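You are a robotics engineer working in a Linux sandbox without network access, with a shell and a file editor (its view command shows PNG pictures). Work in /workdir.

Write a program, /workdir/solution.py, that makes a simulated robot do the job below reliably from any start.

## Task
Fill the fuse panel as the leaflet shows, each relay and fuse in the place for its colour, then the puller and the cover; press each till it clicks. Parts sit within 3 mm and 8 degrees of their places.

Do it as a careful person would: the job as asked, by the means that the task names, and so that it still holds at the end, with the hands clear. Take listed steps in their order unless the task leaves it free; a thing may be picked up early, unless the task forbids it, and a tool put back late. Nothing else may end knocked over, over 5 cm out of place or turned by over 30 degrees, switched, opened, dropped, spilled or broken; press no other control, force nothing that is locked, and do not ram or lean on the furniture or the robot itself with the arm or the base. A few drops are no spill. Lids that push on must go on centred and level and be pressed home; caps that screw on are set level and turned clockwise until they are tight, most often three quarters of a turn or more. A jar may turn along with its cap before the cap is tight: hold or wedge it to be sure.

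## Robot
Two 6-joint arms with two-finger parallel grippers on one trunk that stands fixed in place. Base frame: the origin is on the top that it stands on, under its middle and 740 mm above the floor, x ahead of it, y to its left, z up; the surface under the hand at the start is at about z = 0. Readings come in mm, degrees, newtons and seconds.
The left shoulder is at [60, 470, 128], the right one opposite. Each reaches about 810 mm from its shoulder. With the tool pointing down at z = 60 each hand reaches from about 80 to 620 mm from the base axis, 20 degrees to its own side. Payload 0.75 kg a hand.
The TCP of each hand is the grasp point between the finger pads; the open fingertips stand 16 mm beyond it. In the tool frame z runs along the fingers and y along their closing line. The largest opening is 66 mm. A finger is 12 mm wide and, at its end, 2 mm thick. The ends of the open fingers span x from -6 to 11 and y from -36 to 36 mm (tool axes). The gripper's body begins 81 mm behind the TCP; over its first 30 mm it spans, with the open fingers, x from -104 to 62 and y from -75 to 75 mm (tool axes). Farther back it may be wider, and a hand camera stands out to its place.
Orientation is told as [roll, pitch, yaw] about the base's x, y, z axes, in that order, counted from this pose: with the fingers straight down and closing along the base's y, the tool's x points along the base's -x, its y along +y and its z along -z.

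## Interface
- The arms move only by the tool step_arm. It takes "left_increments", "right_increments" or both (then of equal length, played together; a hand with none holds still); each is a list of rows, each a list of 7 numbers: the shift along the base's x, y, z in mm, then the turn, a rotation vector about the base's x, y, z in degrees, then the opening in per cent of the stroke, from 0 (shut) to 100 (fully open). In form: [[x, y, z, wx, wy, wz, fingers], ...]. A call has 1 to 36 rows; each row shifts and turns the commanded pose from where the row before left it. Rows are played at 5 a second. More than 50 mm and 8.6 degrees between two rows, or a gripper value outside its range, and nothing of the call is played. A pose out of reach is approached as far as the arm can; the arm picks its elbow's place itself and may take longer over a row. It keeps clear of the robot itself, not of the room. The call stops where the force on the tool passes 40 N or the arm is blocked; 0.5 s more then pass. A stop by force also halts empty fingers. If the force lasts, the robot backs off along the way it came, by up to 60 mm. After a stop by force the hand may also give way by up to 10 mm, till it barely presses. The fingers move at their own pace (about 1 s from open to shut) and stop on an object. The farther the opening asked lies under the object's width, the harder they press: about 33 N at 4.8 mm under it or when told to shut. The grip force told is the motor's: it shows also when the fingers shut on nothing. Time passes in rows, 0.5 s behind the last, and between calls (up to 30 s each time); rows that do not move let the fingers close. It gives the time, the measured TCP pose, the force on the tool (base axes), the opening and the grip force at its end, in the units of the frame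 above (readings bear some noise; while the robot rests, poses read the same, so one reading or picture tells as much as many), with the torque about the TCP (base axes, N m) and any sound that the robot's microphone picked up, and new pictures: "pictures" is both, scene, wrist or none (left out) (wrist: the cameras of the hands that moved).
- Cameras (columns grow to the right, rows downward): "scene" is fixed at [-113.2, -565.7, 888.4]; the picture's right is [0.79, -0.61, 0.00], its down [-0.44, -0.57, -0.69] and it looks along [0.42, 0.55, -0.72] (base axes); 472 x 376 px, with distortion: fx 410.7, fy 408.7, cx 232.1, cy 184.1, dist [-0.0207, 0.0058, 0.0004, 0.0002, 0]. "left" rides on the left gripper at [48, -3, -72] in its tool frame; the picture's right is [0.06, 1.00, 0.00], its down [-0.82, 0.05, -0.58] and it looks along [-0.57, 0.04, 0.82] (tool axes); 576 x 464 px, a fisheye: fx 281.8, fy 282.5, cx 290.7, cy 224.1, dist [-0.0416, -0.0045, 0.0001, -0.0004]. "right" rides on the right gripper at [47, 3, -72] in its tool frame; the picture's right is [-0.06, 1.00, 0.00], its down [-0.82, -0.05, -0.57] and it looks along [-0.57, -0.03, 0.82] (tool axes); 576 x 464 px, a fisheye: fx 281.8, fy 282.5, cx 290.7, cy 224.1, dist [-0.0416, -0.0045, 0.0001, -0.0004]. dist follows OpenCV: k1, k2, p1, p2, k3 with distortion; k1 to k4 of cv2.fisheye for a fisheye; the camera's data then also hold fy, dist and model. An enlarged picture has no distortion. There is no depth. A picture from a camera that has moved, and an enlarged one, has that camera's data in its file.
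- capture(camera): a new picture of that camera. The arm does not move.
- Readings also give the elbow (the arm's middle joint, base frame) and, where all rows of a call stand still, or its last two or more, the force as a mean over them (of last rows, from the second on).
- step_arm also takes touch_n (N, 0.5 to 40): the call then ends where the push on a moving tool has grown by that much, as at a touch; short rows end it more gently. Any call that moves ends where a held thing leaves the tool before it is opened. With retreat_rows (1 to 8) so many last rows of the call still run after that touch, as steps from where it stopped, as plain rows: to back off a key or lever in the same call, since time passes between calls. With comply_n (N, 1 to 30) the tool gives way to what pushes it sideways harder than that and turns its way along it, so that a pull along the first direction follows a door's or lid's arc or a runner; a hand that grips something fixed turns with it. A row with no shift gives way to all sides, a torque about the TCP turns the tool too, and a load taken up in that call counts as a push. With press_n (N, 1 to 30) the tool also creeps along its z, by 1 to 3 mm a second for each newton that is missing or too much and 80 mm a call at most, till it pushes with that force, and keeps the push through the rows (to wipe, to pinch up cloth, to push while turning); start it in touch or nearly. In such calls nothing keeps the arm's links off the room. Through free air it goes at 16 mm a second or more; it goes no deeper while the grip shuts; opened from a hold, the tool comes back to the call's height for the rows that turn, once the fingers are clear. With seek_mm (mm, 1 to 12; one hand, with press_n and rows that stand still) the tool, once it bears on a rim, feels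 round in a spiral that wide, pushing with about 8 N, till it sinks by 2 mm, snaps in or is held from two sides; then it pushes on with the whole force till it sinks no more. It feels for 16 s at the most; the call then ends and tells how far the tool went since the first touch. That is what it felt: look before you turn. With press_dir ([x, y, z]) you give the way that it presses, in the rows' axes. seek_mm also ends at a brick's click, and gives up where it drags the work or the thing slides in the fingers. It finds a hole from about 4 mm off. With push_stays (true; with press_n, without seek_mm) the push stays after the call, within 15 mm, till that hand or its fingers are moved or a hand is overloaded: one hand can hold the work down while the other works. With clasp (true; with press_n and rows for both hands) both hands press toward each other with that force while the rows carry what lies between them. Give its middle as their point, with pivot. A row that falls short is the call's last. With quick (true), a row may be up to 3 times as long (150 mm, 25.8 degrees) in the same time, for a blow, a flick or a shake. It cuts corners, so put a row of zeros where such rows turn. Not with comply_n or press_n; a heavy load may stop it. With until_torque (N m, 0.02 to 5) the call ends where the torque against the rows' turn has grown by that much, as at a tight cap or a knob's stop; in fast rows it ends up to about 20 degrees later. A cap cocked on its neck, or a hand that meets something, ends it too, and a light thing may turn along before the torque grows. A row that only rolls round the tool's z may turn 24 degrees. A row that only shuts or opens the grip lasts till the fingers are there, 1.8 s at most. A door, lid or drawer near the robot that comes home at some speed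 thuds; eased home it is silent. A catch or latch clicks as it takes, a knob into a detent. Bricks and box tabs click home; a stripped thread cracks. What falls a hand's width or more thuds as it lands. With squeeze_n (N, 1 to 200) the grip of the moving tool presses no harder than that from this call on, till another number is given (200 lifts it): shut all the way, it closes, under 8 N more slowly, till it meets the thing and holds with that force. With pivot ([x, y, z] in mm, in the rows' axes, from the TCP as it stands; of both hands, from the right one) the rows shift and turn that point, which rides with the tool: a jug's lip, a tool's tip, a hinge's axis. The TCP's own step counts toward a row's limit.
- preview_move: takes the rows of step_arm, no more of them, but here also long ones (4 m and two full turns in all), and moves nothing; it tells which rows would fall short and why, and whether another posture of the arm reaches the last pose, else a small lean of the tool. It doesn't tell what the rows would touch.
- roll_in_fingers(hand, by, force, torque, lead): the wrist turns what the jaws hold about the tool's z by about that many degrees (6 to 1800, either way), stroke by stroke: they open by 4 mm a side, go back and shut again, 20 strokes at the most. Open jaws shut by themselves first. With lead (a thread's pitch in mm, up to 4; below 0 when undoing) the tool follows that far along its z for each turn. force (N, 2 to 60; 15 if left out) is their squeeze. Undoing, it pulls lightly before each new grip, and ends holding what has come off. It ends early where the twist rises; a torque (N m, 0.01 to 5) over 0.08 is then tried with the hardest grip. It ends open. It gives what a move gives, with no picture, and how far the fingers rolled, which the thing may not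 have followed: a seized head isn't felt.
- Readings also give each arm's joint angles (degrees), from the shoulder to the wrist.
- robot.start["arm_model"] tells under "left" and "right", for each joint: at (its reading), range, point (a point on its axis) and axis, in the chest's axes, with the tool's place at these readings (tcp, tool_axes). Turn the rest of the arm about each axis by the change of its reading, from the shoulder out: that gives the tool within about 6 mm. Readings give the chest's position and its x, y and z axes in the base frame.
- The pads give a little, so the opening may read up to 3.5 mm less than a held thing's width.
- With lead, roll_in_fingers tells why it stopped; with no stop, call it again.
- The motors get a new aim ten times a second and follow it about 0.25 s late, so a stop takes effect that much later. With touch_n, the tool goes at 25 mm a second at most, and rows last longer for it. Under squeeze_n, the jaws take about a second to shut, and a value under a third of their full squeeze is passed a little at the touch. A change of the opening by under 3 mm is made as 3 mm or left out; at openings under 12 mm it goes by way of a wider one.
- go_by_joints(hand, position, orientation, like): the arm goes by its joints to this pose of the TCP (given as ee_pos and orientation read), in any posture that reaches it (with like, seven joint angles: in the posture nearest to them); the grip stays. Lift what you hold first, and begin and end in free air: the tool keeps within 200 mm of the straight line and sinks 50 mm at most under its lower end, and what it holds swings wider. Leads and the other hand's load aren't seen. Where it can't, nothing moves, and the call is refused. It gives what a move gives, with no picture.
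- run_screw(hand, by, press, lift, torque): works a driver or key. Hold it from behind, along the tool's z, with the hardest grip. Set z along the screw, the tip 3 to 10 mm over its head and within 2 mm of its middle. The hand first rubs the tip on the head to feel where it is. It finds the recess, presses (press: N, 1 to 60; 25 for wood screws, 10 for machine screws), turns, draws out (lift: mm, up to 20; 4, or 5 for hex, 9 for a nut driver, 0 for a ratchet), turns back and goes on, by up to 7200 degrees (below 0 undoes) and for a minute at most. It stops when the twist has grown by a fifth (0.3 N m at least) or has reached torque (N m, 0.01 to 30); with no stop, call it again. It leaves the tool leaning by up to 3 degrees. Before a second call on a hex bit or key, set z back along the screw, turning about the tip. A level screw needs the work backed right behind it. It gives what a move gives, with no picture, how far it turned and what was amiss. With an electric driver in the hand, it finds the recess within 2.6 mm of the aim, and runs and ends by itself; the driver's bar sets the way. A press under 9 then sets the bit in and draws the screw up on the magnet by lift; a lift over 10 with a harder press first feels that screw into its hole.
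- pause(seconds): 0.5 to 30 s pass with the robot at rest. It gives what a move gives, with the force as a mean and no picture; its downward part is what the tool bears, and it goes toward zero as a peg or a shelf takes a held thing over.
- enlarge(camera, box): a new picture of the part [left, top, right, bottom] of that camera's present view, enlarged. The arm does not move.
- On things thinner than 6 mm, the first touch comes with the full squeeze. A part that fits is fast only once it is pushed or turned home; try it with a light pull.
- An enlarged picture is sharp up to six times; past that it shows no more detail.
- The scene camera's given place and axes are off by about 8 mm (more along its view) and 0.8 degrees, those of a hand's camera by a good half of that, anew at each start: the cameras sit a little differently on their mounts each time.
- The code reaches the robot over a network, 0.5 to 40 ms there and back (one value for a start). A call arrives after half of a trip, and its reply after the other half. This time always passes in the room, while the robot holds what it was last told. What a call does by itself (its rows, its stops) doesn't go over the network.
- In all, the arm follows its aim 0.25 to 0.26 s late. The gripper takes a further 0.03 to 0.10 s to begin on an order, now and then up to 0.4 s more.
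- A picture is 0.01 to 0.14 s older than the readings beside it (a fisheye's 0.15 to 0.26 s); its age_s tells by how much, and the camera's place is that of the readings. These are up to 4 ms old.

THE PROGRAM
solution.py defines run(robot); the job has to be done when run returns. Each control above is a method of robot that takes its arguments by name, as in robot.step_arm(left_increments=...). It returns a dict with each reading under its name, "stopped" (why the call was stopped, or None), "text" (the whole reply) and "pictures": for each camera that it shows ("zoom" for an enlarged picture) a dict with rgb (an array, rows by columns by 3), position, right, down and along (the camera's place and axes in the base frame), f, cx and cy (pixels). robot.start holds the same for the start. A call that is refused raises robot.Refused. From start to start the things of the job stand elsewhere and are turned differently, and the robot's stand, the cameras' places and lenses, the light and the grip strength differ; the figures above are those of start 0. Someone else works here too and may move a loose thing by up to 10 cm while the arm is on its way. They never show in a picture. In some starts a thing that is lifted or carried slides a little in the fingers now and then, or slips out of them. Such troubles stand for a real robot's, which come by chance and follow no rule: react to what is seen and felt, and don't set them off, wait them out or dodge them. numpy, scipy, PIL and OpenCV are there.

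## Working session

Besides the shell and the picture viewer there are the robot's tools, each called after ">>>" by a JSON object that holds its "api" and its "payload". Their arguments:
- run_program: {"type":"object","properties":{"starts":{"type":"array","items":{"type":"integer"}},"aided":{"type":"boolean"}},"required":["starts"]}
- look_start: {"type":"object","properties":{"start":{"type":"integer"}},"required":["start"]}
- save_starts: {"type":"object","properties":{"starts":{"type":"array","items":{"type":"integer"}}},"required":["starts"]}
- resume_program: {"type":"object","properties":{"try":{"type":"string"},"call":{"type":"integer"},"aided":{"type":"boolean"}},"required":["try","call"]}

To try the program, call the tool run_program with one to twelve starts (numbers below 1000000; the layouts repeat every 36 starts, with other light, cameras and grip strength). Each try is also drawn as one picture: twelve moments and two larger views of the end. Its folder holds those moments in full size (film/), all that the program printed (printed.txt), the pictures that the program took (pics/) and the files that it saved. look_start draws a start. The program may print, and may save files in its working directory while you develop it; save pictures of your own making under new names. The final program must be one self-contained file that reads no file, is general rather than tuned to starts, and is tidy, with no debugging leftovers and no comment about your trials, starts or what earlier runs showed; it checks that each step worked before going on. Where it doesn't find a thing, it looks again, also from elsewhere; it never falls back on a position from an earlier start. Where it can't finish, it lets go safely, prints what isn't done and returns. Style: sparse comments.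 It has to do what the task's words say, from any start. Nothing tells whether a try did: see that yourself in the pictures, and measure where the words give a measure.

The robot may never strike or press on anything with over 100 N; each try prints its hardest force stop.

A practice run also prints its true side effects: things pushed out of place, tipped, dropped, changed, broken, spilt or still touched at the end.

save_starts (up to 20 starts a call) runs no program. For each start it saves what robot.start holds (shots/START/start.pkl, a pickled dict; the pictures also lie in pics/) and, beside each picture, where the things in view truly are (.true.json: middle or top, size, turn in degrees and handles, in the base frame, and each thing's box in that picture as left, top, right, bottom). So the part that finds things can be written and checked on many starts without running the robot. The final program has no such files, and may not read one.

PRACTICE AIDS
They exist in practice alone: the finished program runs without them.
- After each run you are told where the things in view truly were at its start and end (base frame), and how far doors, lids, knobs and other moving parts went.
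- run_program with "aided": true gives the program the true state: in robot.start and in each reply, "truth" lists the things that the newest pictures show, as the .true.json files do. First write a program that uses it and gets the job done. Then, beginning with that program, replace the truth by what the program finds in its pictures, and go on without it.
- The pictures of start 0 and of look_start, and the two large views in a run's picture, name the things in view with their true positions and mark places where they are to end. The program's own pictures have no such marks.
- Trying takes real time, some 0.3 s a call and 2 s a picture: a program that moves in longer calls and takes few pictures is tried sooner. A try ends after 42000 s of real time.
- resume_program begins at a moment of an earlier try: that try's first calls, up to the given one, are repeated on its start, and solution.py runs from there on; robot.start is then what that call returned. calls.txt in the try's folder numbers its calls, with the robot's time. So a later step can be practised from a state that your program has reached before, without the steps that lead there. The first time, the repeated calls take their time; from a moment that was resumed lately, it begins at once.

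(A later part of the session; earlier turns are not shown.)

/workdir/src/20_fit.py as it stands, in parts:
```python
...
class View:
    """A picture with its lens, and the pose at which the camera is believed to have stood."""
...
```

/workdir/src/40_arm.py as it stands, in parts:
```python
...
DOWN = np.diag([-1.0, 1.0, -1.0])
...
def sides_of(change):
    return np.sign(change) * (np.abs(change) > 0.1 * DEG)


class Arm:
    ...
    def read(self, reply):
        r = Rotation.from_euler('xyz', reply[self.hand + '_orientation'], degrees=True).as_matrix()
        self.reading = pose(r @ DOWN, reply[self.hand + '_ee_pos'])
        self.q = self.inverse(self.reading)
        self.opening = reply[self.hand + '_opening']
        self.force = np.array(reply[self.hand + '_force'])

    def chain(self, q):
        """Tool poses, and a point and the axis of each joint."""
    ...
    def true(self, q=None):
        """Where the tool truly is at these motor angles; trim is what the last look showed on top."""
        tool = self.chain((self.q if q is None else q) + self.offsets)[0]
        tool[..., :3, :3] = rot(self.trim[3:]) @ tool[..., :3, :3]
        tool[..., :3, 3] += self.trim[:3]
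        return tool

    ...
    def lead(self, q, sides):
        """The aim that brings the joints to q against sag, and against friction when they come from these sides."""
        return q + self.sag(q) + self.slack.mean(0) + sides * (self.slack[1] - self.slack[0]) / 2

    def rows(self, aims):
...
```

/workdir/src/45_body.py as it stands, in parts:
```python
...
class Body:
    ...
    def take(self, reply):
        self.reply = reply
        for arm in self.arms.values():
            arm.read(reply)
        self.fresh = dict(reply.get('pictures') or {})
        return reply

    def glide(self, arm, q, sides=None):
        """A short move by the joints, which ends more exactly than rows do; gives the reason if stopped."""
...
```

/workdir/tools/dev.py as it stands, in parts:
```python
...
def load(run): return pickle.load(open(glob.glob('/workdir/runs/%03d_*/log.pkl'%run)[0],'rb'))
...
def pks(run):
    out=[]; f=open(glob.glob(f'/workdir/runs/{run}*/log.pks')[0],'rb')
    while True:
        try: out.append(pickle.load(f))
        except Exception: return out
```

```bash
cd /workdir; cat src/45_body.py src/50_scene.py exp/m1.py tools/rec.py tools/dev.py tools/build.sh
```

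```text
RUN_UP = np.array([0.5, 0.6, 0.6, 0.8, 0.8, 1.0]) * DEG


class Body:
    """The robot's controls, in terms of joint paths and views."""

    def __init__(self, robot):
        self.robot, self.reply, self.fresh = robot, robot.start, dict(robot.start['pictures'])
        self.arms = {hand: Arm(robot.start, hand) for hand in HANDS}

    def take(self, reply):
        self.reply = reply
        for arm in self.arms.values():
            arm.read(reply)
        self.fresh = dict(reply.get('pictures') or {})
        return reply

    def glide(self, arm, q, sides=None):
        """A short move by the joints, which ends more exactly than rows do; gives the reason if stopped."""
        arm.aim = arm.lead(q, sides_of(q - arm.q) if sides is None else sides)
        tool = arm.chain(arm.aim)[0]
        orientation = Rotation.from_matrix(tool[:3, :3] @ DOWN).as_euler('xyz', degrees=True)
        reply = self.take(self.robot.go_by_joints(hand=arm.hand, position=tool[:3, 3].tolist(),
                                                  orientation=orientation.tolist(),
                                                  like=self.reply[arm.hand + '_joint angles']))
        return reply['stopped']

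    def play(self, paths, rest=0, picture=False, **options):
        """Moves arms along their joint paths; gives the reason if that was stopped."""
        rows = {}
        for arm, path in paths.items():
            steps = np.diff([arm.q, *path], axis=0)
            sides = np.sign(steps) * np.abs(sides_of(np.abs(steps).sum(0)))
            rows[arm] = arm.rows([arm.lead(q, s) for q, s in zip(path, sides)])
        count = max(map(len, rows.values())) + rest
        for arm in paths:
            rows[arm] += [[0] * 6 + [100 * arm.grip / FULL_OPENING]] * (count - len(rows[arm]))
        for i in range(0, count, 36):
            shots = {'pictures': 'wrist'} if picture and i + 36 >= count else {}
            moves = {arm.hand + '_increments': r[i:i + 36] for arm, r in rows.items()}
            reply = self.take(self.robot.step_arm(**moves, **shots, **options))
            if reply['stopped']:
                for arm in paths:
                    self.glide(arm, arm.q)
                return reply['stopped']
        return None

    def line_up(self, arm, tool, goal, within, tries=4):
        """Brings the tool exactly to a pose, each joint coming from the side that the stroke to the goal goes on with."""
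        q = arm.solve(tool)
        stroke = arm.solve(goal) - q
        sides = np.where(np.abs(stroke) > 0.1 * DEG, np.sign(stroke), np.where(q > arm.q, 1, -1))
        run_up = np.abs(stroke) * 8 / np.linalg.norm(goal[:3, 3] - tool[:3, 3])
        for _ in range(tries):
            self.play({arm: [q - sides * np.maximum(run_up, RUN_UP)]})
            self.glide(arm, q, sides)
            arm.learn(sides)
            miss = twist(inv(tool @ shift(z=25)) @ arm.true() @ shift(z=25))
            if np.linalg.norm(miss * [1, 1, 0.5, 25, 25, 25]) < within:
                break
        return miss

    def look(self, arm, pixels=None):
        """A view from the hand's camera; with pixels, an enlarged one that shows them."""
        if pixels is None:
            picture = self.fresh.get(arm.hand) or self.take(self.robot.capture(camera=arm.hand))['pictures'][arm.hand]
        else:
            low, high = pixels.min(0), pixels.max(0)
            half = np.clip((high - low).max() / 2, 48, 230)
            middle = np.clip((low + high) / 2, half, [576 - half, 464 - half])
            frame = [int(round(v)) for v in np.r_[middle - half, middle + half]]
            picture = self.take(self.robot.enlarge(camera=arm.hand, box=frame))['pictures']['zoom']
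        view = View(picture, arm.true() @ arm.mount, arm.gain)
        view.arm, view.q, view.opening = arm, arm.q, arm.opening
        return view


# ---------------------------------------------------------------- colours

BENCH = np.array([172.0, 138.0, 95.0])
HUES = {  # hue, its tolerance, least saturation; with the picture balanced on the bench's colour
    'red': (357, 14, 0.25), 'orange': (21, 7, 0.25), 'yellow': (56, 13, 0.25), 'green': (130, 30, 0.18),
    'teal': (180, 18, 0.3), 'blue': (218, 16, 0.45), 'purple': (275, 25, 0.22)}


def hsv(rgb):
    return cv2.cvtColor(np.asarray(rgb, np.float32) / 255, cv2.COLOR_RGB2HSV).transpose(2, 0, 1)


def bench_gain(rgb):
    hue, sat, value = hsv(rgb)
    wood = (hue > 15) & (hue < 48) & (sat > 0.3) & (sat < 0.7) & (value > 0.25)
    return BENCH / np.median(rgb[wood], 0) if wood.mean() > 0.02 else np.ones(3)


def ramp(x, low, high):
    return np.clip((x - low) / (high - low), 0, 1)


def likeness(view, colour):
    """From 0 to 1 for each pixel."""
    hue, sat, value = view.tones
    centre, tolerance, least = HUES[colour]
    off = np.abs((hue - centre + 180) % 360 - 180)
    return ramp(off, 1.3 * tolerance, 0.8 * tolerance) * ramp(sat, least - 0.06, least + 0.06) * ramp(value, 0.12, 0.2)


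def blobs(weights, least):
    count, _, stats, centres = cv2.connectedComponentsWithStats((weights > 0.5).astype(np.uint8))
    return centres[1:][stats[1:, 4] >= least].reshape(-1, 2)


# ---------------------------------------------------------------- the panel as the yardstick for both arms

def align(view, points, pixels, guess, cov):
    """The pose near the guess that puts these points on these pixels, and its uncertainty."""
    at, info = guess, np.linalg.inv(cov)
    for _ in range(6):
        now = view.project(apply(at, points)).ravel()
        jac = np.array([view.project(apply(at @ from_twist(d), points)).ravel() - now for d in np.eye(6) * 1e-4]).T / 1e-4
        normal = jac.T @ jac / 4 + info
        at = at @ from_twist(np.linalg.solve(normal, jac.T @ (pixels.ravel() - now) / 4 - info @ twist(inv(guess) @ at)))
    return at, np.linalg.inv(normal)


def sway(tool, at, mm, degrees):
    """The uncertainty of a thing's pose that comes of the tool's."""
    carry = adjoint(inv(at) @ tool)
    return carry @ spread(mm, degrees) @ carry.T


def spot_panel(view, tool):
    """A first pose of the panel, from its row of coloured labels."""
    labels = np.array([[-53, y, DECK] for kind, _, _, y in SOCKETS if kind == 'fuse'])
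    pixels = {c: blobs(cv2.GaussianBlur(likeness(view, c), (0, 0), 1.2) * 1.3, 8) for c in set(FUSE_COLOURS)}
    places = {c: view.ground(p, DECK) for c, p in pixels.items()}
    best = []
    for (i, a), (j, b) in itertools.combinations(enumerate(FUSE_COLOURS), 2):
        for p, q in itertools.product(places[a], places[b]) if j - i in (2, 3, 4) else ():
            if abs(np.linalg.norm(p - q) / 22 / (j - i) - 1) < 0.25:
                gaps = [np.linalg.norm(places[c] - p - (q - p) * (k - i) / (j - i), axis=1) for k, c in enumerate(FUSE_COLOURS)]
                matches = [(k, g.argmin()) for k, g in enumerate(gaps) if len(g) and g.min() < 6]
                if len(matches) > len(best):
                    r = axes(EZ, np.cross(p - q, EZ))
                    best, guess = matches, pose(r, p - r @ labels[i])
    if len(best) < 5:
        return None
    return align(view, labels[[k for k, _ in best]], np.array([pixels[FUSE_COLOURS[k]][n] for k, n in best]),
                 guess, sway(tool, guess, 12, 3) + spread([20, 20, 0.1], [0.1, 0.1, 5]))


def calibrate(arms, sights, panel, settled):
    """The joint offsets, and until it is settled the panel's place, that explain the sights of the panel."""
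    prior = np.r_[np.tile([1, 1.2, 1.5, 2.5, 1.2, 3], 2) * DEG, np.array([200, 200, 1]) * (1e-6 if settled else 1)]
    for _ in range(3):
        normal = np.diag(prior ** -2.0)
        pull = -normal @ np.r_[arms[0].offsets, arms[1].offsets, 0, 0, 0]
        for arm, q, tool, cov in sights:
            seen, model = panel @ tool, arm.chain(q + arm.offsets)[0]
            miss = np.r_[seen[:3, 3] - model[:3, 3], rotvec(seen[:3, :3] @ model[:3, :3].T)]
            carry = adjoint(shift(*-seen[:3, 3]) @ panel)
            jac, k = np.zeros((6, 15)), 6 * arms.index(arm)
            jac[:, k:k + 6] = arm.jacobian(q + arm.offsets)
            jac[:, 12:] = -carry[:, [0, 1, 5]]
            info = np.linalg.inv(carry @ cov @ carry.T + spread(1.3, 0.35))
            normal += jac.T @ info @ jac
            pull += jac.T @ info @ miss
        d = np.linalg.solve(normal, pull)
        for k, arm in enumerate(arms):
            arm.offsets = arm.offsets + d[6 * k:6 * k + 6]
        panel = panel @ from_twist(np.r_[d[12:14], 0, 0, 0, d[14]])
    return panel

TIP = np.array([3.1, 0, 16])
STIFFNESS = np.array([43, 265, 227, 10.4, 37, 10.4]) * 1000
def tool_at(x,y,z,yaw=0,tilt=0): return pose(about(2,yaw*DEG)@about(1,tilt*DEG)@DOWN,(x,y,z))
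def grasp(r,tip): return pose(r,np.asarray(tip)-r@TIP)
def tw(t): return twist(t)*[1,1,1,1/DEG,1/DEG,1/DEG]
class M:
    def __init__(s,robot):
        s.truth=robot.start['truth']; s.robot=robot=Recorder(robot); s.b=b=Body(robot); s.arms=list(b.arms.values()); s.S=panel_shape(); s.sights=[]; s.P=None; s.k=0
        for a in s.arms:
            v=b.look(a); v.at=a.mount
            f=Fit(finger_shape(66),np.eye(4),sway(a.mount,np.eye(4),[3,3,5],[.3,.3,.5]),[v],floor=.03); a.mount=inv(f.at)@a.mount
        views=[b.look(a) for a in s.arms]
        for a in s.arms: b.glide(a,a.q)
        L,R=s.arms
        b.play({a:a.line(shift(z=max(0,250-a.true()[2,3]))@a.true()) for a in (L,R)})
        for pl,pr in (((330,130,220,-20,0),(250,-350,250,0,0)),((240,60,200,20,0),(250,-350,250,0,0)),((250,380,250,0,0),(330,-80,220,20,0)),((250,380,250,0,0),(240,-30,200,-20,0))):
            b.play({L:L.swing(L.solve(tool_at(*pl))),R:R.swing(R.solve(tool_at(*pr)))},rest=1); views.append(b.look(L if pl[1]<300 else R))
        for v in views:
            tool=v.at@inv(v.arm.mount); g=spot_panel(v,tool)
            if g:
                f=Fit(s.S,g[0],g[1],[v],placed(tool,finger_solids(66)))
                if f.share>.7 and f.count>300: s.sights.append((v.arm,v.q,inv(f.at)@tool,f.cov)); P=f.at
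        s.P=calibrate(s.arms,s.sights,pose(axes(EZ,P[:3,0]),P[:3,3]*[1,1,0]),False); print(len(s.sights),tw(s.P),[a.offsets/DEG for a in s.arms])
        s.park(R)
    def park(s,a): s.go(a,tool_at(230,330 if a.hand=='left' else -300,200))
    def go(s,a,T,**kw):
        a.trim[:]=0; print('  go',a.hand,T[:3,3],'room %.0f'%a.room(T),s.b.play({a:a.swing(a.solve(T))},**kw))
    def dump(s,v,f,name):
        im=cv2.cvtColor(v.rgb,cv2.COLOR_RGB2BGR).copy()
        if f is not None and hasattr(f,'seen'):
            for u,g in zip(f.seen['u'],f.seen['good']): cv2.circle(im,tuple(np.rint(u*16).astype(int)),14,(0,255,0) if g else (255,0,255),-1,cv2.LINE_AA,4)
        s.k+=1; cv2.imwrite('m%02d_%s.png'%(s.k,name),im)
    def zoom(s,a,v,at,kind,pad=8):
        v.at=a.true()@a.mount; return s.b.look(a,v.project(apply(at,corners(BODY[kind]+[[-pad,-pad,-pad-BLADE],[pad]*3]))))
    def register(s,a,extra=()):
        v=s.b.look(a); tool=a.true(); f=Fit(s.S,s.P,sway(tool,s.P,3,.8),[v],placed(tool,finger_solids(a.opening))+list(extra)); s.dump(v,f,'panel')
        if f.share>.7 and f.count>200:
            T=s.P@inv(f.at)@tool; old=a.trim.copy(); a.trim=np.zeros(6); m=a.true(); a.trim=np.r_[T[:3,3]-m[:3,3],rotvec(T[:3,:3]@m[:3,:3].T)]; print('  reg %.2f %d trim'%(f.share,f.count),a.trim*[1,1,1,57,57,57])
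        return v
    def inhand(s,a,kind,guess,name):
        v=s.b.look(a); z=s.zoom(a,v,a.true()@guess,kind); z.at=a.mount
        f=Fit(part_shape(kind),guess,sway(np.eye(4),guess,[2,1,2],[2,4,2]),[z],finger_solids(s.width),floor=.03); s.dump(z,f,name); print('  inhand %.2f %d'%(f.share,f.count),tw(inv(guess)@f.at),'open',a.opening)
        return f.at
    def grip(s,a,mm,rows=1):
        a.grip=mm; return s.b.take(s.robot.step_arm(**{a.hand+'_increments':[[0]*6+[100*mm/66]]*rows}))
    def part(s,i,giver,taker):
        b=s.b; kind,colour,sx,sy=SOCKETS[i]; t=[t for t in s.truth if t['name'] in('cube relay','slim relay','maxi fuse')][i]; g,r=b.arms[giver],b.arms[taker]; print(kind,colour,t['centre'],t['yaw'])
        shape=part_shape(kind); c=np.array(t['centre']); size=BODY[kind][1]-BODY[kind][0]
        g.grip=66; s.go(g,tool_at(c[0]+5,c[1],95),rest=1); v=s.register(g); z=b.look(g,v.project(c+corners(box(70,70,20)))); best=None
        for yaw in range(0,360,90):
            W=pose(about(2,(t['yaw']+yaw)*DEG)@about(0,np.pi/2),c)@shift(z=-(HEIGHT[kind]-BLADE)/2)
            for k in range(4 if kind=='cube' else 2 if kind=='slim' else 1):
                W1=W@turn(EZ,k*(90 if kind=='cube' else 180)); f=Fit(shape,W1,sway(shift(*c),W1,[3,3,2],[1.5,1.5,4]),[z],floor=.03)
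                if f.count and (best is None or f.score>best.score): best=f
        s.dump(z,best,'lying'); W=best.at; print('  lying %.2f'%best.share,apply(W,[0,0,(HEIGHT[kind]-BLADE)/2]),W[2,:3])
        up=np.round(W[2,:3]); options=[]
        for flip in(1,-1):
            G=grasp(axes(-up,flip*EZ),[0,0,{'fuse':5.5}.get(kind,7)]-up*(np.abs(up)@size/2-{'fuse':1.2,'slim':2.5,'cube':10}[kind])); options.append((min(g.room(W@G),25)+flip,G))
        G=max(options,key=lambda o:o[0])[1]; s.width=abs(G[:3,1]@size); g.grip=s.width+9; T=W@G; above=T@shift(z=-(np.abs(up)@size+8))
        b.play({g:g.swing(g.solve(T@shift(z=-50)))}); v=s.register(g); z=s.zoom(g,v,W,kind)
        f=Fit(shape,W,sway(g.true(),W,2,.7),[z],placed(g.true(),finger_solids(g.opening)),floor=.03); s.dump(z,f,'lying2'); print('  lying2 %.2f'%f.share,tw(inv(W)@f.at)); W=f.at;T=W@G; above=T@shift(z=-(np.abs(up)@size+8))
        print('  lineup',b.line_up(g,above,T,1.2)[:3]); b.play({g:g.line(T,8)}); print('  at',tw(inv(T)@g.true()),g.force)
        s.grip(g,0); held=inv(g.true())@W; print('  gripped',g.opening,b.reply[g.hand+'_grip_force'])
        b.play({g:g.line(shift(z=110-T[2,3])@g.true())}); held=s.inhand(g,kind,inv(G),'giver')
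        side=1 if giver=='left' else -1
        upv=np.round(held[2,:3])*-1; Rh=np.c_[[0,side,1.],[0,-side,1.]]/2**.5  # giver side, taker side
        Hr=np.c_[Rh,np.cross(*Rh.T)]@np.c_[upv,EZ,np.cross(upv,EZ)].T; H=pose(Hr,[190,0,110]); depth={'fuse':12,'slim':10,'cube':11}[kind]
        Gr=grasp(axes(-EZ,-Hr.T@EX),[0,0,HEIGHT[kind]-depth]); thick=abs(Gr[:3,1]@size); r.grip=thick+10
        s.go(g,H@inv(held)); H=g.true()@held; s.go(r,H@Gr@shift(z=-depth-70)); b.play({r:r.line(H@Gr@shift(z=-depth-18))},rest=1)
        v=b.look(r); s.dump(v,None,'meet'); z=s.zoom(r,v,H,kind,12); scr=placed(g.true(),finger_solids(s.width))+placed(r.true(),finger_solids(r.opening))
        f=Fit(shape,H,sway(H,H,3,.8),[z],scr,floor=.03); s.dump(z,f,'meet'); print('  meet %.2f %d'%(f.share,f.count),tw(inv(H)@f.at)); H=f.at
        T=H@Gr; print('  lineup',b.line_up(r,T@shift(z=-depth-6),T,1.2)[:3]); b.play({r:r.line(T,8)}); print('  at',tw(inv(T)@r.true()),r.force)
        s.dump(b.look(g),None,'both'); s.grip(r,0); print('  gripped',r.opening,r.force,g.force); s.grip(g,s.width+10); b.play({g:g.line(g.true()@shift(z=-50))},rest=1); s.dump(b.look(g),None,'taken')
        s.width=thick; held=s.inhand(r,kind,inv(Gr),'taker'); s.park(g)
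        seat=s.P@shift(sx,sy,SOCKET_TOP)
        if kind=='fuse' and (seat@inv(held))[0,0]>0: held=held@turn(EZ,180)
        at=lambda h:seat@shift(z=h)@inv(held)
        b.play({r:r.line(shift(z=50)@r.true())}); s.go(r,at(90)); b.play({r:r.line(at(BLADE+14))},rest=1)
        scr=lambda:placed(r.true()@held,shape.solids)
        s.register(r,scr()); held=s.inhand(r,kind,held,'over')
        print('  lineup',b.line_up(r,at(BLADE+4),at(BLADE-5),.8)[:3]); s.register(r,scr()); show=lambda n:print('  ',n,tw(inv(seat)@r.true()@held),r.force,[l for l in b.reply['text'].split('\n') if not l.startswith(('left','right','chest','clock'))]); show('above')
        print('  lineup',b.line_up(r,at(BLADE+4),at(BLADE-5),.8)[:3]); b.play({r:r.line(at(BLADE-5),4)},rest=1); show('enter'); b.play({r:r.line(at(0),4)},rest=1); show('down'); s.dump(b.look(r),None,'down')
        for F in (8,14,20,26,32):
            q=r.solve(at(0)); aim=r.lead(q,0)+r.jacobian(q)[2]*-F/STIFFNESS
            b.take(s.robot.step_arm(**{r.hand+'_increments':r.rows([aim])+[[0]*7]})); show('press %d'%F)
            if 'click' in b.reply['text'] or b.reply['stopped']: break
        print(set(b.reply)-set(s.robot.start)); b.glide(r,r.q,0); s.dump(b.look(r),None,'pressed'); s.grip(r,thick+4); print('  opened',r.opening); b.play({r:r.line(shift(z=45)@r.true())},rest=1); v=s.register(r)
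        z=s.zoom(r,v,seat,kind); f=Fit(shape,seat,spread([1,1,4],2),[z],placed(s.P,s.S.solids)+placed(r.true(),finger_solids(r.opening)),floor=.03); s.dump(z,f,'seated'); print('  seated %.2f'%f.share,tw(inv(seat)@f.at))
        b.play({r:r.line(shift(z=60)@r.true())}); s.park(r)
def run(robot):
    np.set_printoptions(precision=1,suppress=True,linewidth=170); m=M(robot)
    m.part(10,'left','right'); m.part(4,'left','right')


# ---- development recorder
import pickle as _pickle, time as _time
class Recorder:
    def __init__(s, robot):
        s._r, s.start, s.Refused, s.log, s.t0 = robot, robot.start, robot.Refused, [], _time.time()
        s.f = open('log.pks', 'wb'); _pickle.dump(dict(name='start', reply=s.start), s.f); s.n = 0; s.tag = None; s.spent = 0
    def __getattr__(s, name):
        if name.startswith('_'): raise AttributeError(name)
        def call(**kw):
            t = _time.time(); r = getattr(s._r, name)(**kw); s.n += 1; s.spent += _time.time() - t
            _pickle.dump(dict(name=name, kw=kw, reply=r, tag=s.tag, n=s.n), s.f); s.f.flush(); s.tag = None
            return r
        return call
import glob, pickle, sys, time
for _f in sorted(glob.glob('/workdir/src/[0-9]*.py')): exec(compile(open(_f).read(),_f,'exec'))
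np.set_printoptions(precision=2,suppress=True,linewidth=170)
def load(run): return pickle.load(open(glob.glob('/workdir/runs/%03d_*/log.pkl'%run)[0],'rb'))
def overlay(view,fit=None,i=0,scale=1,gain=1.0,text=''):
    im=np.clip(255*(view.rgb/255.)**(1/gain),0,255).astype(np.uint8); im=cv2.resize(im,None,fx=scale,fy=scale,interpolation=cv2.INTER_CUBIC)
    for f in (fit if isinstance(fit,(list,tuple)) else [fit]):
        if f is not None and hasattr(f,'seen'):
            s=f.seen
            for u,g,v in zip(s['u'],s['good'],s['view']):
                if v==i: cv2.circle(im,tuple(np.rint(((u+.5)*scale-.5)*16).astype(int)),14,(0,255,0) if g else (255,0,255),-1,cv2.LINE_AA,4)
    cv2.putText(im,text,(3,14),0,.5,(255,255,0),1,cv2.LINE_AA)
    return im
def sheet(ims,out='/workdir/v/a.png',cols=3,size=None):
    if size: ims=[cv2.resize(i,None,fx=size/max(i.shape[:2]),fy=size/max(i.shape[:2]),interpolation=cv2.INTER_AREA) for i in ims]
    h=max(i.shape[0] for i in ims);w=max(i.shape[1] for i in ims); M=np.zeros((h*((len(ims)+cols-1)//cols),w*min(cols,len(ims)),3),np.uint8)
    for k,i in enumerate(ims): M[k//cols*h:k//cols*h+i.shape[0],k%cols*w:k%cols*w+i.shape[1]]=i
    cv2.imwrite(out,M[...,::-1])
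exec(open('/workdir/tools/calib.py').read())
def pks(run):
    out=[]; f=open(glob.glob(f'/workdir/runs/{run}*/log.pks')[0],'rb')
    while True:
        try: out.append(pickle.load(f))
        except Exception: return out
#!/bin/bash
# build.sh [extra files]: src -> solution.py (+ dev extras)
cd /workdir && cat src/[0-9]*.py "$@" > solution.py && python3 -c "import ast;ast.parse(open('/workdir/solution.py').read())" && wc -l solution.py
```

>>> {"api": "run_program", "payload": {"starts": [11], "aided": true}}

```text
start 11: the program crashed; ended at 5 s after 5 calls; force stops 0; side effects: none; picture: runs/014_start11/film.png
truly, at the start (base frame, mm): cube relay middle [392.0, -224.0, 14.0], turned 59.0 degrees; cube relay middle [479.0, 39.0, 14.0], turned 70.0 degrees; cube relay middle [355.0, -305.0, 14.0], turned 65.0 degrees; slim relay middle [471.0, -199.0, 8.0], turned 89.0 degrees; slim relay middle [189.0, 120.0, 8.0], turned -173.0 degrees; maxi fuse middle [195.0, 209.0, 4.0], turned -98.0 degrees; maxi fuse middle [101.0, 270.0, 4.0], turned -107.0 degrees; maxi fuse middle [343.0, 183.0, 10.0], turned -109.0 degrees; maxi fuse middle [460.0, 105.0, 4.0], turned -143.0 degrees; maxi fuse middle [427.0, 32.0, 4.0], turned 88.0 degrees; maxi fuse middle [189.0, -39.0, 4.0], turned -105.0 degrees; maxi fuse middle [170.0, 47.0, 4.0], turned 178.0 degrees; maxi fuse middle [340.0, 161.0, 10.0], turned 89.0 degrees; fuse puller middle [326.0, -192.0, 25.0], turned -86.0 degrees; panel cover middle [366.0, 430.0, 38.0], turned -158.0 degrees; spare fuse middle [325.0, 218.0, 21.0], turned -90.0 degrees
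truly, at the end (base frame, mm): cube relay middle [392.0, -224.0, 14.0], turned 59.0 degrees; cube relay middle [479.0, 39.0, 14.0], turned 70.0 degrees; cube relay middle [355.0, -305.0, 14.0], turned 65.0 degrees; slim relay middle [471.0, -199.0, 8.0], turned 89.0 degrees; slim relay middle [189.0, 120.0, 8.0], turned -173.0 degrees; maxi fuse middle [195.0, 209.0, 4.0], turned -98.0 degrees; maxi fuse middle [101.0, 270.0, 4.0], turned -107.0 degrees; maxi fuse middle [343.0, 183.0, 10.0], turned -109.0 degrees; maxi fuse middle [460.0, 105.0, 4.0], turned -143.0 degrees; maxi fuse middle [427.0, 32.0, 4.0], turned 88.0 degrees; maxi fuse middle [189.0, -39.0, 4.0], turned -105.0 degrees; maxi fuse middle [170.0, 47.0, 4.0], turned 178.0 degrees; maxi fuse middle [340.0, 161.0, 10.0], turned 89.0 degrees; fuse puller middle [326.0, -192.0, 25.0], turned -86.0 degrees; panel cover middle [366.0, 430.0, 38.0], turned -158.0 degrees; spare fuse middle [325.0, 218.0, 21.0], turned -90.0 degrees
Traceback (most recent call last):
  File "solution.py", line 847, in run
    np.set_printoptions(precision=1,suppress=True,linewidth=170); m=M(robot)
                                                                    ~^^^^^^^
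  File "solution.py", line 773, in __init__
    b.play({L:L.swing(L.solve(tool_at(*pl))),R:R.swing(R.solve(tool_at(*pr)))},rest=1); views.append(b.look(L if pl[1]<300 else R))
                                                                                                     ~~~~~~^^^^^^^^^^^^^^^^^^^^^^^
  File "solution.py", line 634, in look
    picture = self.fresh.get(arm.hand) or self.take(self.robot.capture(camera=arm.hand))['pictures'][arm.hand]
                                          ~~~~~~~~~^^^^^^^^^^^^^^^^^^^^^^^^^^^^^^^^^^^^^
  File "solution.py", line 582, in take
    arm.read(reply)
    ~~~~~~~~^^^^^^^
  File "solution.py", line 470, in read
    r = Rotation.from_euler('xyz', reply[self.hand + '_orientation'], degrees=True).as_matrix()
                                   ~~~~~^^^^^^^^^^^^^^^^^^^^^^^^^^^^
KeyError: 'left_orientation'
```

```bash
cd /workdir; python3 - <<'E'
import re
s=open('src/45_body.py').read()
old=s[s.index("        if pixels is None:\n            picture = self.fresh"):]
new='''        if pixels is None:
            picture = self.fresh.get(arm.hand) or self.robot.capture(camera=arm.hand)['pictures'][arm.hand]
        else:
            low, high = pixels.min(0), pixels.max(0)
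            half = np.clip((high - low).max() / 2, 48, 230)
            middle = np.clip((low + high) / 2, half, [576 - half, 464 - half])
            frame = [int(round(v)) for v in np.r_[middle - half, middle + half]]
            picture = self.robot.enlarge(camera=arm.hand, box=frame)['pictures']['zoom']
        view = View(picture, arm.true() @ arm.mount, arm.gain)
        view.arm, view.q, view.opening = arm, arm.q, arm.opening
        return view
'''
open('src/45_body.py','w').write(s.replace(old,new))
E
python3 - <<'E'
exec(open('/workdir/tools/dev.py').read())
L=pks('014_start11')
for e in L[-2:]:
    print(e['name'], e['reply'].keys(), e['reply']['text'][:600])
p=L[-1]['reply']['pictures']['left']; print({k:v for k,v in p.items() if k!='rgb'})
E
tools/build.sh tools/rec.py exp/m1.py
```

```text
step_arm dict_keys(['stopped', 'text', 'clock', 'left_ee_pos', 'left_orientation', 'left_force', 'left_ft_torque', 'left_opening', 'left_grip_force', 'left_joint angles', 'left_elbow', 'right_ee_pos', 'right_orientation', 'right_force', 'right_ft_torque', 'right_opening', 'right_grip_force', 'right_joint angles', 'right_elbow', "left joints allow a turn about the tool's z of", "right joints allow a turn about the tool's z of", 'chest position', 'chest axes', 'truth', 'pictures']) clock: 5.4
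left_ee_pos: [328.8, 130.7, 219.6]
left_orientation: [0.1, -0.2, -19.9]
left_force: [-4.4, 5.8, -2.7]
left_ft_torque: [0.06, -0.03, 0.1]
left_opening: 66.0
left_grip_force: 0.1
left_joint angles: [51.7, 14.5, 0.0, 72.5, -0.2, 92.9, 31.7]
left_elbow: [142.0, 366.0, 404.2]
right_ee_pos: [249.0, -350.5, 251.0]
right_orientation: [0.0, -0.3, 0.2]
right_force: [3.0, 3.2, 3.3]
right_ft_torque: [-0.02, 0.09, -0.03]
right_opening: 66.0
right_grip_force: 0.2
right_joint angles: [32.5, -25.6, 0.0, 110.6, -0.1, 94.8, 32.3]
right_elbow: [-4.1, -511.0, 423.9]
left joints allow a turn about the t
capture dict_keys(['stopped', 'text', 'taken', 'truth', 'pictures']) taken
{'position': array([283.2, 143.7, 291.6]), 'right': array([0.28, 0.96, 0.  ]), 'down': array([ 0.78, -0.23,  0.58]), 'along': array([ 0.56, -0.16, -0.82]), 'f': 281.8, 'cx': 290.7, 'cy': 224.1, 'fy': 282.5, 'dist': array([-0.04, -0.  ,  0.  , -0.  ]), 'model': 'fisheye', 'age_s': 0.256}
848 solution.py
```

>>> {"api": "run_program", "payload": {"starts": [11], "aided": true}}

```text
start 11: the program crashed; ended at 51 s after 33 calls; force stops 0; side effects: maxi fuse is still touched; picture: runs/015_start11/film.png
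truly, at the start (base frame, mm): cube relay middle [392.0, -224.0, 14.0], turned 59.0 degrees; cube relay middle [479.0, 39.0, 14.0], turned 70.0 degrees; cube relay middle [355.0, -305.0, 14.0], turned 65.0 degrees; slim relay middle [471.0, -199.0, 8.0], turned 89.0 degrees; slim relay middle [189.0, 120.0, 8.0], turned -173.0 degrees; maxi fuse middle [195.0, 209.0, 4.0], turned -98.0 degrees; maxi fuse middle [101.0, 270.0, 4.0], turned -107.0 degrees; maxi fuse middle [343.0, 183.0, 10.0], turned -109.0 degrees; maxi fuse middle [460.0, 105.0, 4.0], turned -143.0 degrees; maxi fuse middle [427.0, 32.0, 4.0], turned 88.0 degrees; maxi fuse middle [189.0, -39.0, 4.0], turned -105.0 degrees; maxi fuse middle [170.0, 47.0, 4.0], turned 178.0 degrees; maxi fuse middle [340.0, 161.0, 10.0], turned 89.0 degrees; fuse puller middle [326.0, -192.0, 25.0], turned -86.0 degrees; panel cover middle [366.0, 430.0, 38.0], turned -158.0 degrees; spare fuse middle [325.0, 218.0, 21.0], turned -90.0 degrees
truly, at the end (base frame, mm): cube relay middle [392.0, -224.0, 14.0], turned 59.0 degrees; cube relay middle [479.0, 39.0, 14.0], turned 70.0 degrees; slim relay middle [471.0, -199.0, 8.0], turned 89.0 degrees; slim relay middle [189.0, 120.0, 8.0], turned -173.0 degrees; maxi fuse middle [195.0, 209.0, 4.0], turned -98.0 degrees; maxi fuse middle [101.0, 270.0, 4.0], turned -107.0 degrees; maxi fuse middle [343.0, 183.0, 10.0], turned -109.0 degrees; maxi fuse middle [460.0, 105.0, 4.0], turned -143.0 degrees; maxi fuse middle [427.0, 32.0, 4.0], turned 88.0 degrees; maxi fuse middle [184.0, -6.0, 113.0], turned 89.0 degrees; maxi fuse middle [170.0, 47.0, 4.0], turned 178.0 degrees; maxi fuse middle [340.0, 161.0, 10.0], turned 89.0 degrees; panel cover middle [366.0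, 430.0, 38.0], turned -158.0 degrees; relay carrier middle [268.0, -170.0, 8.0], turned -86.0 degrees; spare fuse middle [325.0, 218.0, 21.0], turned -90.0 degrees; fuse carrier middle [325.0, 250.0, 8.0], turned -90.0 degrees
6 [316.6  36.2  -0.    0.   -0.    0. ] [array([ 1.2, -0.6,  0.8, -2.7, -1. , -1. ]), array([-2. , -0.8,  1. ,  4.7, -0. ,  1.8])]
  go right [ 230. -300.  200.] room 37 None
fuse yellow [189.0, -39.0, 4.0] -105.0
  go left [194. -39.  95.] room 26 None
  reg 0.90 387 trim [-2.4  0.3 -0.7 -0.4 -0.  -0.2]
  lying 0.61 [191.1 -37.5   1.9] [0. 1. 0.]
  reg 0.98 245 trim [-2.2  0.4  0.2 -0.5  0.3 -0.2]
  lying2 0.81 [-0.2 -0.1 -1.   0.2 -0.4 -0.2]
  lineup [ 0.1  0.8 -0.6]
  at [-0.2 -0.5 -0.8  0.   0.   0. ] [ 0.5 -1.   2.9]
  gripped 27.6 33.1
  inhand 0.90 159 [-0.1 -0.1  0.8  1.5  0.3 -0.1] open 27.6
  go left [190.1   8.6 120.4] room 3 None
  go right [192.1 -76.7 184.3] room 15 None
  meet 0.83 62 [-2.1 -2.2 -1.1  0.1 -0.1 -0.3]
Traceback (most recent call last):
  File "solution.py", line 848, in run
    m.part(10,'left','right'); m.part(4,'left','right')
    ~~~~~~^^^^^^^^^^^^^^^^^^^
  File "solution.py", line 828, in part
    T=H@Gr; print('  lineup',b.line_up(r,T@shift(z=-depth-6),T,1.2)[:3]); b.play({r:r.line(T,8)}); print('  at',tw(inv(T)@r.true()),r.force)
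                             ~~~~~~~~~^^^^^^^^^^^^^^^^^^^^^^^^^^^^^
  File "solution.py", line 624, in line_up
    self.glide(arm, q, sides)
    ~~~~~~~~~~^^^^^^^^^^^^^^^
  File "solution.py", line 591, in glide
    reply = self.take(self.robot.go_by_joints(hand=arm.hand, position=tool[:3, 3].tolist(),
                      ~~~~~~~~~~~~~~~~~~~~~~~^^^^^^^^^^^^^^^^^^^^^^^^^^^^^^^^^^^^^^^^^^^^^^
  File "solution.py", line 752, in call
    t = _time.time(); r = getattr(s._r, name)(**kw); s.n += 1; s.spent += _time.time() - t
                          ~~~~~~~~~~~~~~~~~~~^^^^^^
Refused: it found no way there; nothing moved
```

```bash
cd /workdir; ls runs/015_start11; cat tools/mont.py; python3 tools/mont.py v/a.png 3 0.8 runs/015_start11/m0[2-7]*.png
```

```text
calls.txt
film
film.png
log.pks
m01_panel.png
m02_lying.png
m03_panel.png
m04_lying2.png
m05_giver.png
m06_meet.png
m07_meet.png
pics
printed.txt
solution.py
import sys
from PIL import Image, ImageDraw
def mont(files,out,cols=2,scale=1.0):
    ims=[Image.open(f).convert('RGB') for f in files]
    ims=[i.resize((int(i.width*scale),int(i.height*scale)),Image.LANCZOS) for i in ims]
    w=max(i.width for i in ims);h=max(i.height for i in ims)
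    rows=(len(ims)+cols-1)//cols
    M=Image.new('RGB',(w*cols,h*rows))
    for k,i in enumerate(ims):
        d=ImageDraw.Draw(i); d.text((3,3),'/'.join(files[k].split('/')[-3::2])[-30:],fill=(255,255,0))
        M.paste(i,((k%cols)*w,(k//cols)*h))
    M.save(out)
if __name__=='__main__':
    mont(sys.argv[4:],sys.argv[1],int(sys.argv[2]),float(sys.argv[3]))
```

View /workdir/v/a.png

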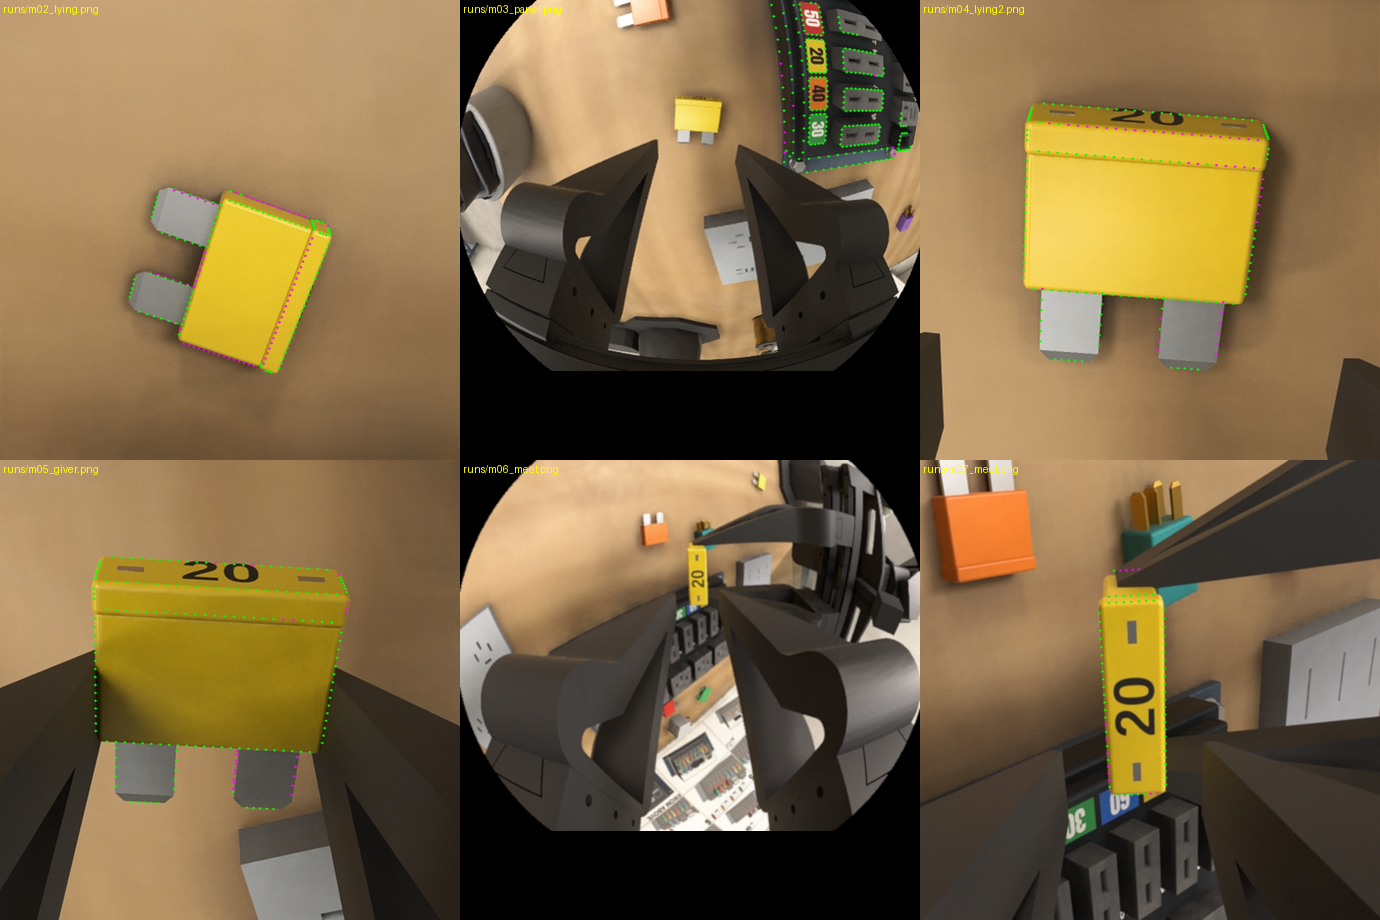

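```bash
cd /workdir; grep -h -i "commanded pose" -r runs/*/calls.txt runs/*/printed.txt | head -3; python3 - <<'E'
s=open('src/45_body.py').read()
old=s[s.index("    def glide"):s.index("    def play")]
new='''    def glide(self, arm, q, sides=None):
        """A short move by the joints, which ends more exactly than rows do; gives the reason if stopped."""
        aim = arm.lead(q, sides_of(q - arm.q) if sides is None else sides)
        tool = arm.chain(aim)[0]
        orientation = Rotation.from_matrix(tool[:3, :3] @ DOWN).as_euler('xyz', degrees=True)
        try:
            reply = self.robot.go_by_joints(hand=arm.hand, position=tool[:3, 3].tolist(), orientation=orientation.tolist(),
                                            like=self.reply[arm.hand + '_joint angles'])
            arm.aim = aim
        except self.robot.Refused:
            reply = self.robot.step_arm(**{arm.hand + '_increments': arm.rows([aim, aim])})
        return self.take(reply)['stopped']

'''
s=s.replace(old,new)
s=s.replace("""                for arm in paths:
                    self.glide(arm, arm.q)
""","""                for arm in paths:
                    arm.aim = arm.q
                    self.glide(arm, arm.q)
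""")
open('src/45_body.py','w').write(s)
E
tools/build.sh tools/rec.py exp/m1.py; python3 - <<'E'
exec(open('/workdir/tools/dev.py').read())
L=load(6)
for e in L:
    r=e['reply'] if isinstance(e,dict) and 'reply' in e else e
    try:
        if r.get('stopped'): print(r['stopped']); print(r['text'][:500])
    except Exception as x: pass
E
```

```text
left t 38.5 cmd [422.3  98.5  72.7] err [-175.6  -28.7  -11.1] [ 4.9  9.6 -3.4] F [5.0, -7.5, 5.4] q [59.7, 32.4, 0.0, 77.1, 11.8, 86.7, 5.4] op 65.8 stopped in row 6 (left hand): the force on the tool passed its limit at 46 N (the readings are from after the stop); the commanded pose is now the measured one
852 solution.py
```

>>> {"api": "run_program", "payload": {"starts": [11], "aided": true}}

```text
start 11: the program ran to its end; ended at 178 s after 145 calls; force stops 0; side effects: none; picture: runs/016_start11/film.png
truly, at the start (base frame, mm): cube relay middle [392.0, -224.0, 14.0], turned 59.0 degrees; cube relay middle [479.0, 39.0, 14.0], turned 70.0 degrees; cube relay middle [355.0, -305.0, 14.0], turned 65.0 degrees; slim relay middle [471.0, -199.0, 8.0], turned 89.0 degrees; slim relay middle [189.0, 120.0, 8.0], turned -173.0 degrees; maxi fuse middle [195.0, 209.0, 4.0], turned -98.0 degrees; maxi fuse middle [101.0, 270.0, 4.0], turned -107.0 degrees; maxi fuse middle [343.0, 183.0, 10.0], turned -109.0 degrees; maxi fuse middle [460.0, 105.0, 4.0], turned -143.0 degrees; maxi fuse middle [427.0, 32.0, 4.0], turned 88.0 degrees; maxi fuse middle [189.0, -39.0, 4.0], turned -105.0 degrees; maxi fuse middle [170.0, 47.0, 4.0], turned 178.0 degrees; maxi fuse middle [340.0, 161.0, 10.0], turned 89.0 degrees; fuse puller middle [326.0, -192.0, 25.0], turned -86.0 degrees; panel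 cover middle [366.0, 430.0, 38.0], turned -158.0 degrees; spare fuse middle [325.0, 218.0, 21.0], turned -90.0 degrees
truly, at the end (base frame, mm): cube relay middle [392.0, -224.0, 14.0], turned 59.0 degrees; cube relay middle [479.0, 39.0, 14.0], turned 70.0 degrees; cube relay middle [355.0, -305.0, 14.0], turned 65.0 degrees; slim relay middle [471.0, -199.0, 8.0], turned 89.0 degrees; slim relay middle [342.0, -29.0, 54.0], turned -90.0 degrees; maxi fuse middle [195.0, 209.0, 4.0], turned -98.0 degrees; maxi fuse middle [101.0, 270.0, 4.0], turned -107.0 degrees; maxi fuse middle [343.0, 183.0, 10.0], turned -109.0 degrees; maxi fuse middle [460.0, 105.0, 4.0], turned -143.0 degrees; maxi fuse middle [427.0, 32.0, 4.0], turned 88.0 degrees; maxi fuse middle [289.0, 2.0, 50.0], turned 90.0 degrees; maxi fuse middle [170.0, 47.0, 4.0], turned 178.0 degrees; maxi fuse middle [340.0, 161.0, 10.0], turned 89.0 degrees; fuse puller middle [326.0, -192.0, 25.0], turned -86.0 degrees; panel cover middle [366.0, 430.0, 38.0], turned -158.0 degrees; filter element middle [255.0, -420.0, 31.0], turned -90.0 degrees
8]
  reg 0.95 449 trim [-3.2  0.8  2.7 -0.1  0.3  0. ]
   above [-1.4  2.  18.8 -0.1 -0.1  0. ] [0.3 1.8 3.2] []
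  lineup [-0.2 -0.1 -0.4]
   enter [-0.2  1.3 11.2  0.6  0.1 -0.1] [0.9 2.7 7.7] []
   down [-0.3  1.3  7.6  0.7 -0.2 -0. ] [ 0.7  5.  14.2] []
   press 8 [-0.3  1.5  7.7  0.8 -0.2 -0. ] [-0.2 -0.3 13.5] []
   press 14 [-0.4  1.6  3.3  0.7  0.1 -0.2] [ 1.1  5.  19. ] ['heard: snap']
   press 20 [-0.4  1.6  3.4  0.7  0.1 -0.2] [ 1.2  0.2 20.9] []
   press 26 [-1.1  1.8  2.9  0.8  0.4 -0.3] [ 1.6  1.9 25.3] []
   press 32 [-1.3  1.7  3.1  1.1  1.  -0.5] [ 0.9 -0.6 31.6] []
{"right joints allow a turn about the tool's z of"}
  opened 11.7
  reg 0.92 473 trim [-2.4 -1.  -0.5  0.   0.4 -0. ]
  seated 0.90 [ 0.1 -0.   1.  -0.   1.3 -0.1]
  go right [ 230. -300.  200.] room 37 None
slim teal [189.0, 120.0, 8.0] -173.0
  go left [194. 120.  95.] room 49 None
  reg 0.89 302 trim [-1.5 -0.9  0.4 -0.3  0.1 -0.1]
  lying 0.78 [191.2 119.9   4.2] [ 0. -1.  0.]
  lying2 0.68 [ 0.3 -0.1 -2.  -0.5  0.1 -0.1]
  lineup [-0.2 -0.3  0. ]
  at [-0.8 -0.9 -0.4  0.  -0.  -0.2] [ 1.6 -0.3  8.3]
  gripped 21.6 32.9
  inhand 0.81 125 [ 0.  -1.   1.9  1.7  0.4  0.2] open 21.6
  go left [190.1   5.3 118.6] room 6 None
  go right [194.3 -79.3 186.6] room 16 None
  meet 0.58 43 [ 2.8  1.7  5.7 -0.2  0.2 -0.6]
  lineup [-0.8 -0.7  0.6]
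  at [-0.6  0.5  0.1 -0.1 -0.1 -0.2] [-1.7 -6.4  1.5]
  gripped 14.1 [-1.6 -6.4 -1.2] [0.1 1.  2.7]
  inhand 0.94 104 [-3.8 -2.7 -7.2 -5.5  1.9 -1.2] open 14.1
  go left [230. 330. 200.] room 36 None
  go right [345.9 -28.1 171.8] room 21 None
  reg 0.92 321 trim [-0.9  0.2  0.2  0.1  0.6 -0. ]
  inhand 0.80 84 [-0.2  0.3 -0.6  0.5  1.1  0.2] open 14.1
  lineup [-0.3  0.5 -0.6]
  reg 0.94 305 trim [ 2.  -0.4  2.   0.3  0.7 -0.2]
   above [ 2.4 -1.  17.8  0.2  0.2 -0.5] [1.5 0.9 3.7] []
  lineup [ 0.6 -0.1 -0.7]
   enter [ 0.9 -0.2  9.8  0.1 -0.2  0.1] [1.7 2.8 9.9] []
   down [ 1.4 -0.2  7.1  0.4 -0.4 -0.4] [ 1.4  2.1 13.8] []
   press 8 [ 1.6 -0.4  7.1  0.8  0.  -0.6] [-2.3 -6.1  9.5] []
   press 14 [ 1.5 -0.3  6.5  0.9  0.1 -0.7] [ 3.3  2.1 17.2] []
   press 20 [ 1.4 -0.3  5.5  0.9  0.4 -1. ] [ 3.5 -0.9 19.6] []
   press 26 [ 1.1 -2.3  3.3  0.8  1.2 -1.4] [ 4.6  2.7 25. ] []
   press 32 [ 0.8 -2.1  2.3  1.1  1.6 -1.7] [ 5.9  4.6 29.3] []
{"right joints allow a turn about the tool's z of"}
  opened 19.2
  reg 0.91 381 trim [-0.7 -0.   0.1  0.2  0.7 -0. ]
  seated 0.90 [-0.7 -0.8  1.8  2.7 -2.2 -0.1]
  go right [ 230. -300.  200.] room 37 None
```

```bash
cd /workdir; ls runs/016_start11 | tr '\n' ' '; sed -n 12,26p runs/016_start11/printed.txt; python3 tools/mont.py v/a.png 4 0.65 runs/016_start11/m{08,09,10,12,14,15,17}*.png runs/016_start11/m2[2-6]*.png
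```

```text
calls.txt film film.png log.pks m01_panel.png m02_lying.png m03_panel.png m04_lying2.png m05_giver.png m06_meet.png m07_meet.png m08_both.png m09_taken.png m10_taker.png m11_panel.png m12_over.png m13_panel.png m14_down.png m15_pressed.png m16_panel.png m17_seated.png m18_panel.png m19_lying.png m20_panel.png m21_lying2.png m22_giver.png m23_meet.png m24_meet.png m25_both.png m26_taken.png m27_taker.png m28_panel.png m29_over.png m30_panel.png m31_down.png m32_pressed.png m33_panel.png m34_seated.png pics printed.txt solution.py   inhand 0.83 136 [-0.1 -0.1 -0.1 -1.2  0.5  0.2] open 27.6
  go left [190.2   7.5 121.4] room 6 None
  go right [193.6 -75.2 184.3] room 16 None
  meet 0.85 62 [ 0.   0.9  1.3 -0.   0.2  0. ]
  lineup [-0.1 -0.8 -0.3]
  at [-0.9 -0.1 -0.4 -0.1  0.1 -0. ] [-2.  -5.8  1.1]
  gripped 7.8 [-1.9 -7.9  1.2] [ 1.4 -3.8 -1.5]
  inhand 0.87 98 [ 0.5 -0.  -1.9 -0.1 -0.7 -0.8] open 7.8
  go left [230. 330. 200.] room 36 None
  go right [295.2   2.6 160. ] room 13 None
  reg 0.96 453 trim [-2.  -0.7  0.3  0.1  0.4  0. ]
  inhand 0.91 86 [-0.   0.1  0.6  0.2 -2.3  0.8] open 7.8
  lineup [ 0.3  0.5 -0.8]
  reg 0.95 449 trim [-3.2  0.8  2.7 -0.1  0.3  0. ]
   above [-1.4  2.  18.8 -0.1 -0.1  0. ] [0.3 1.8 3.2] []
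```

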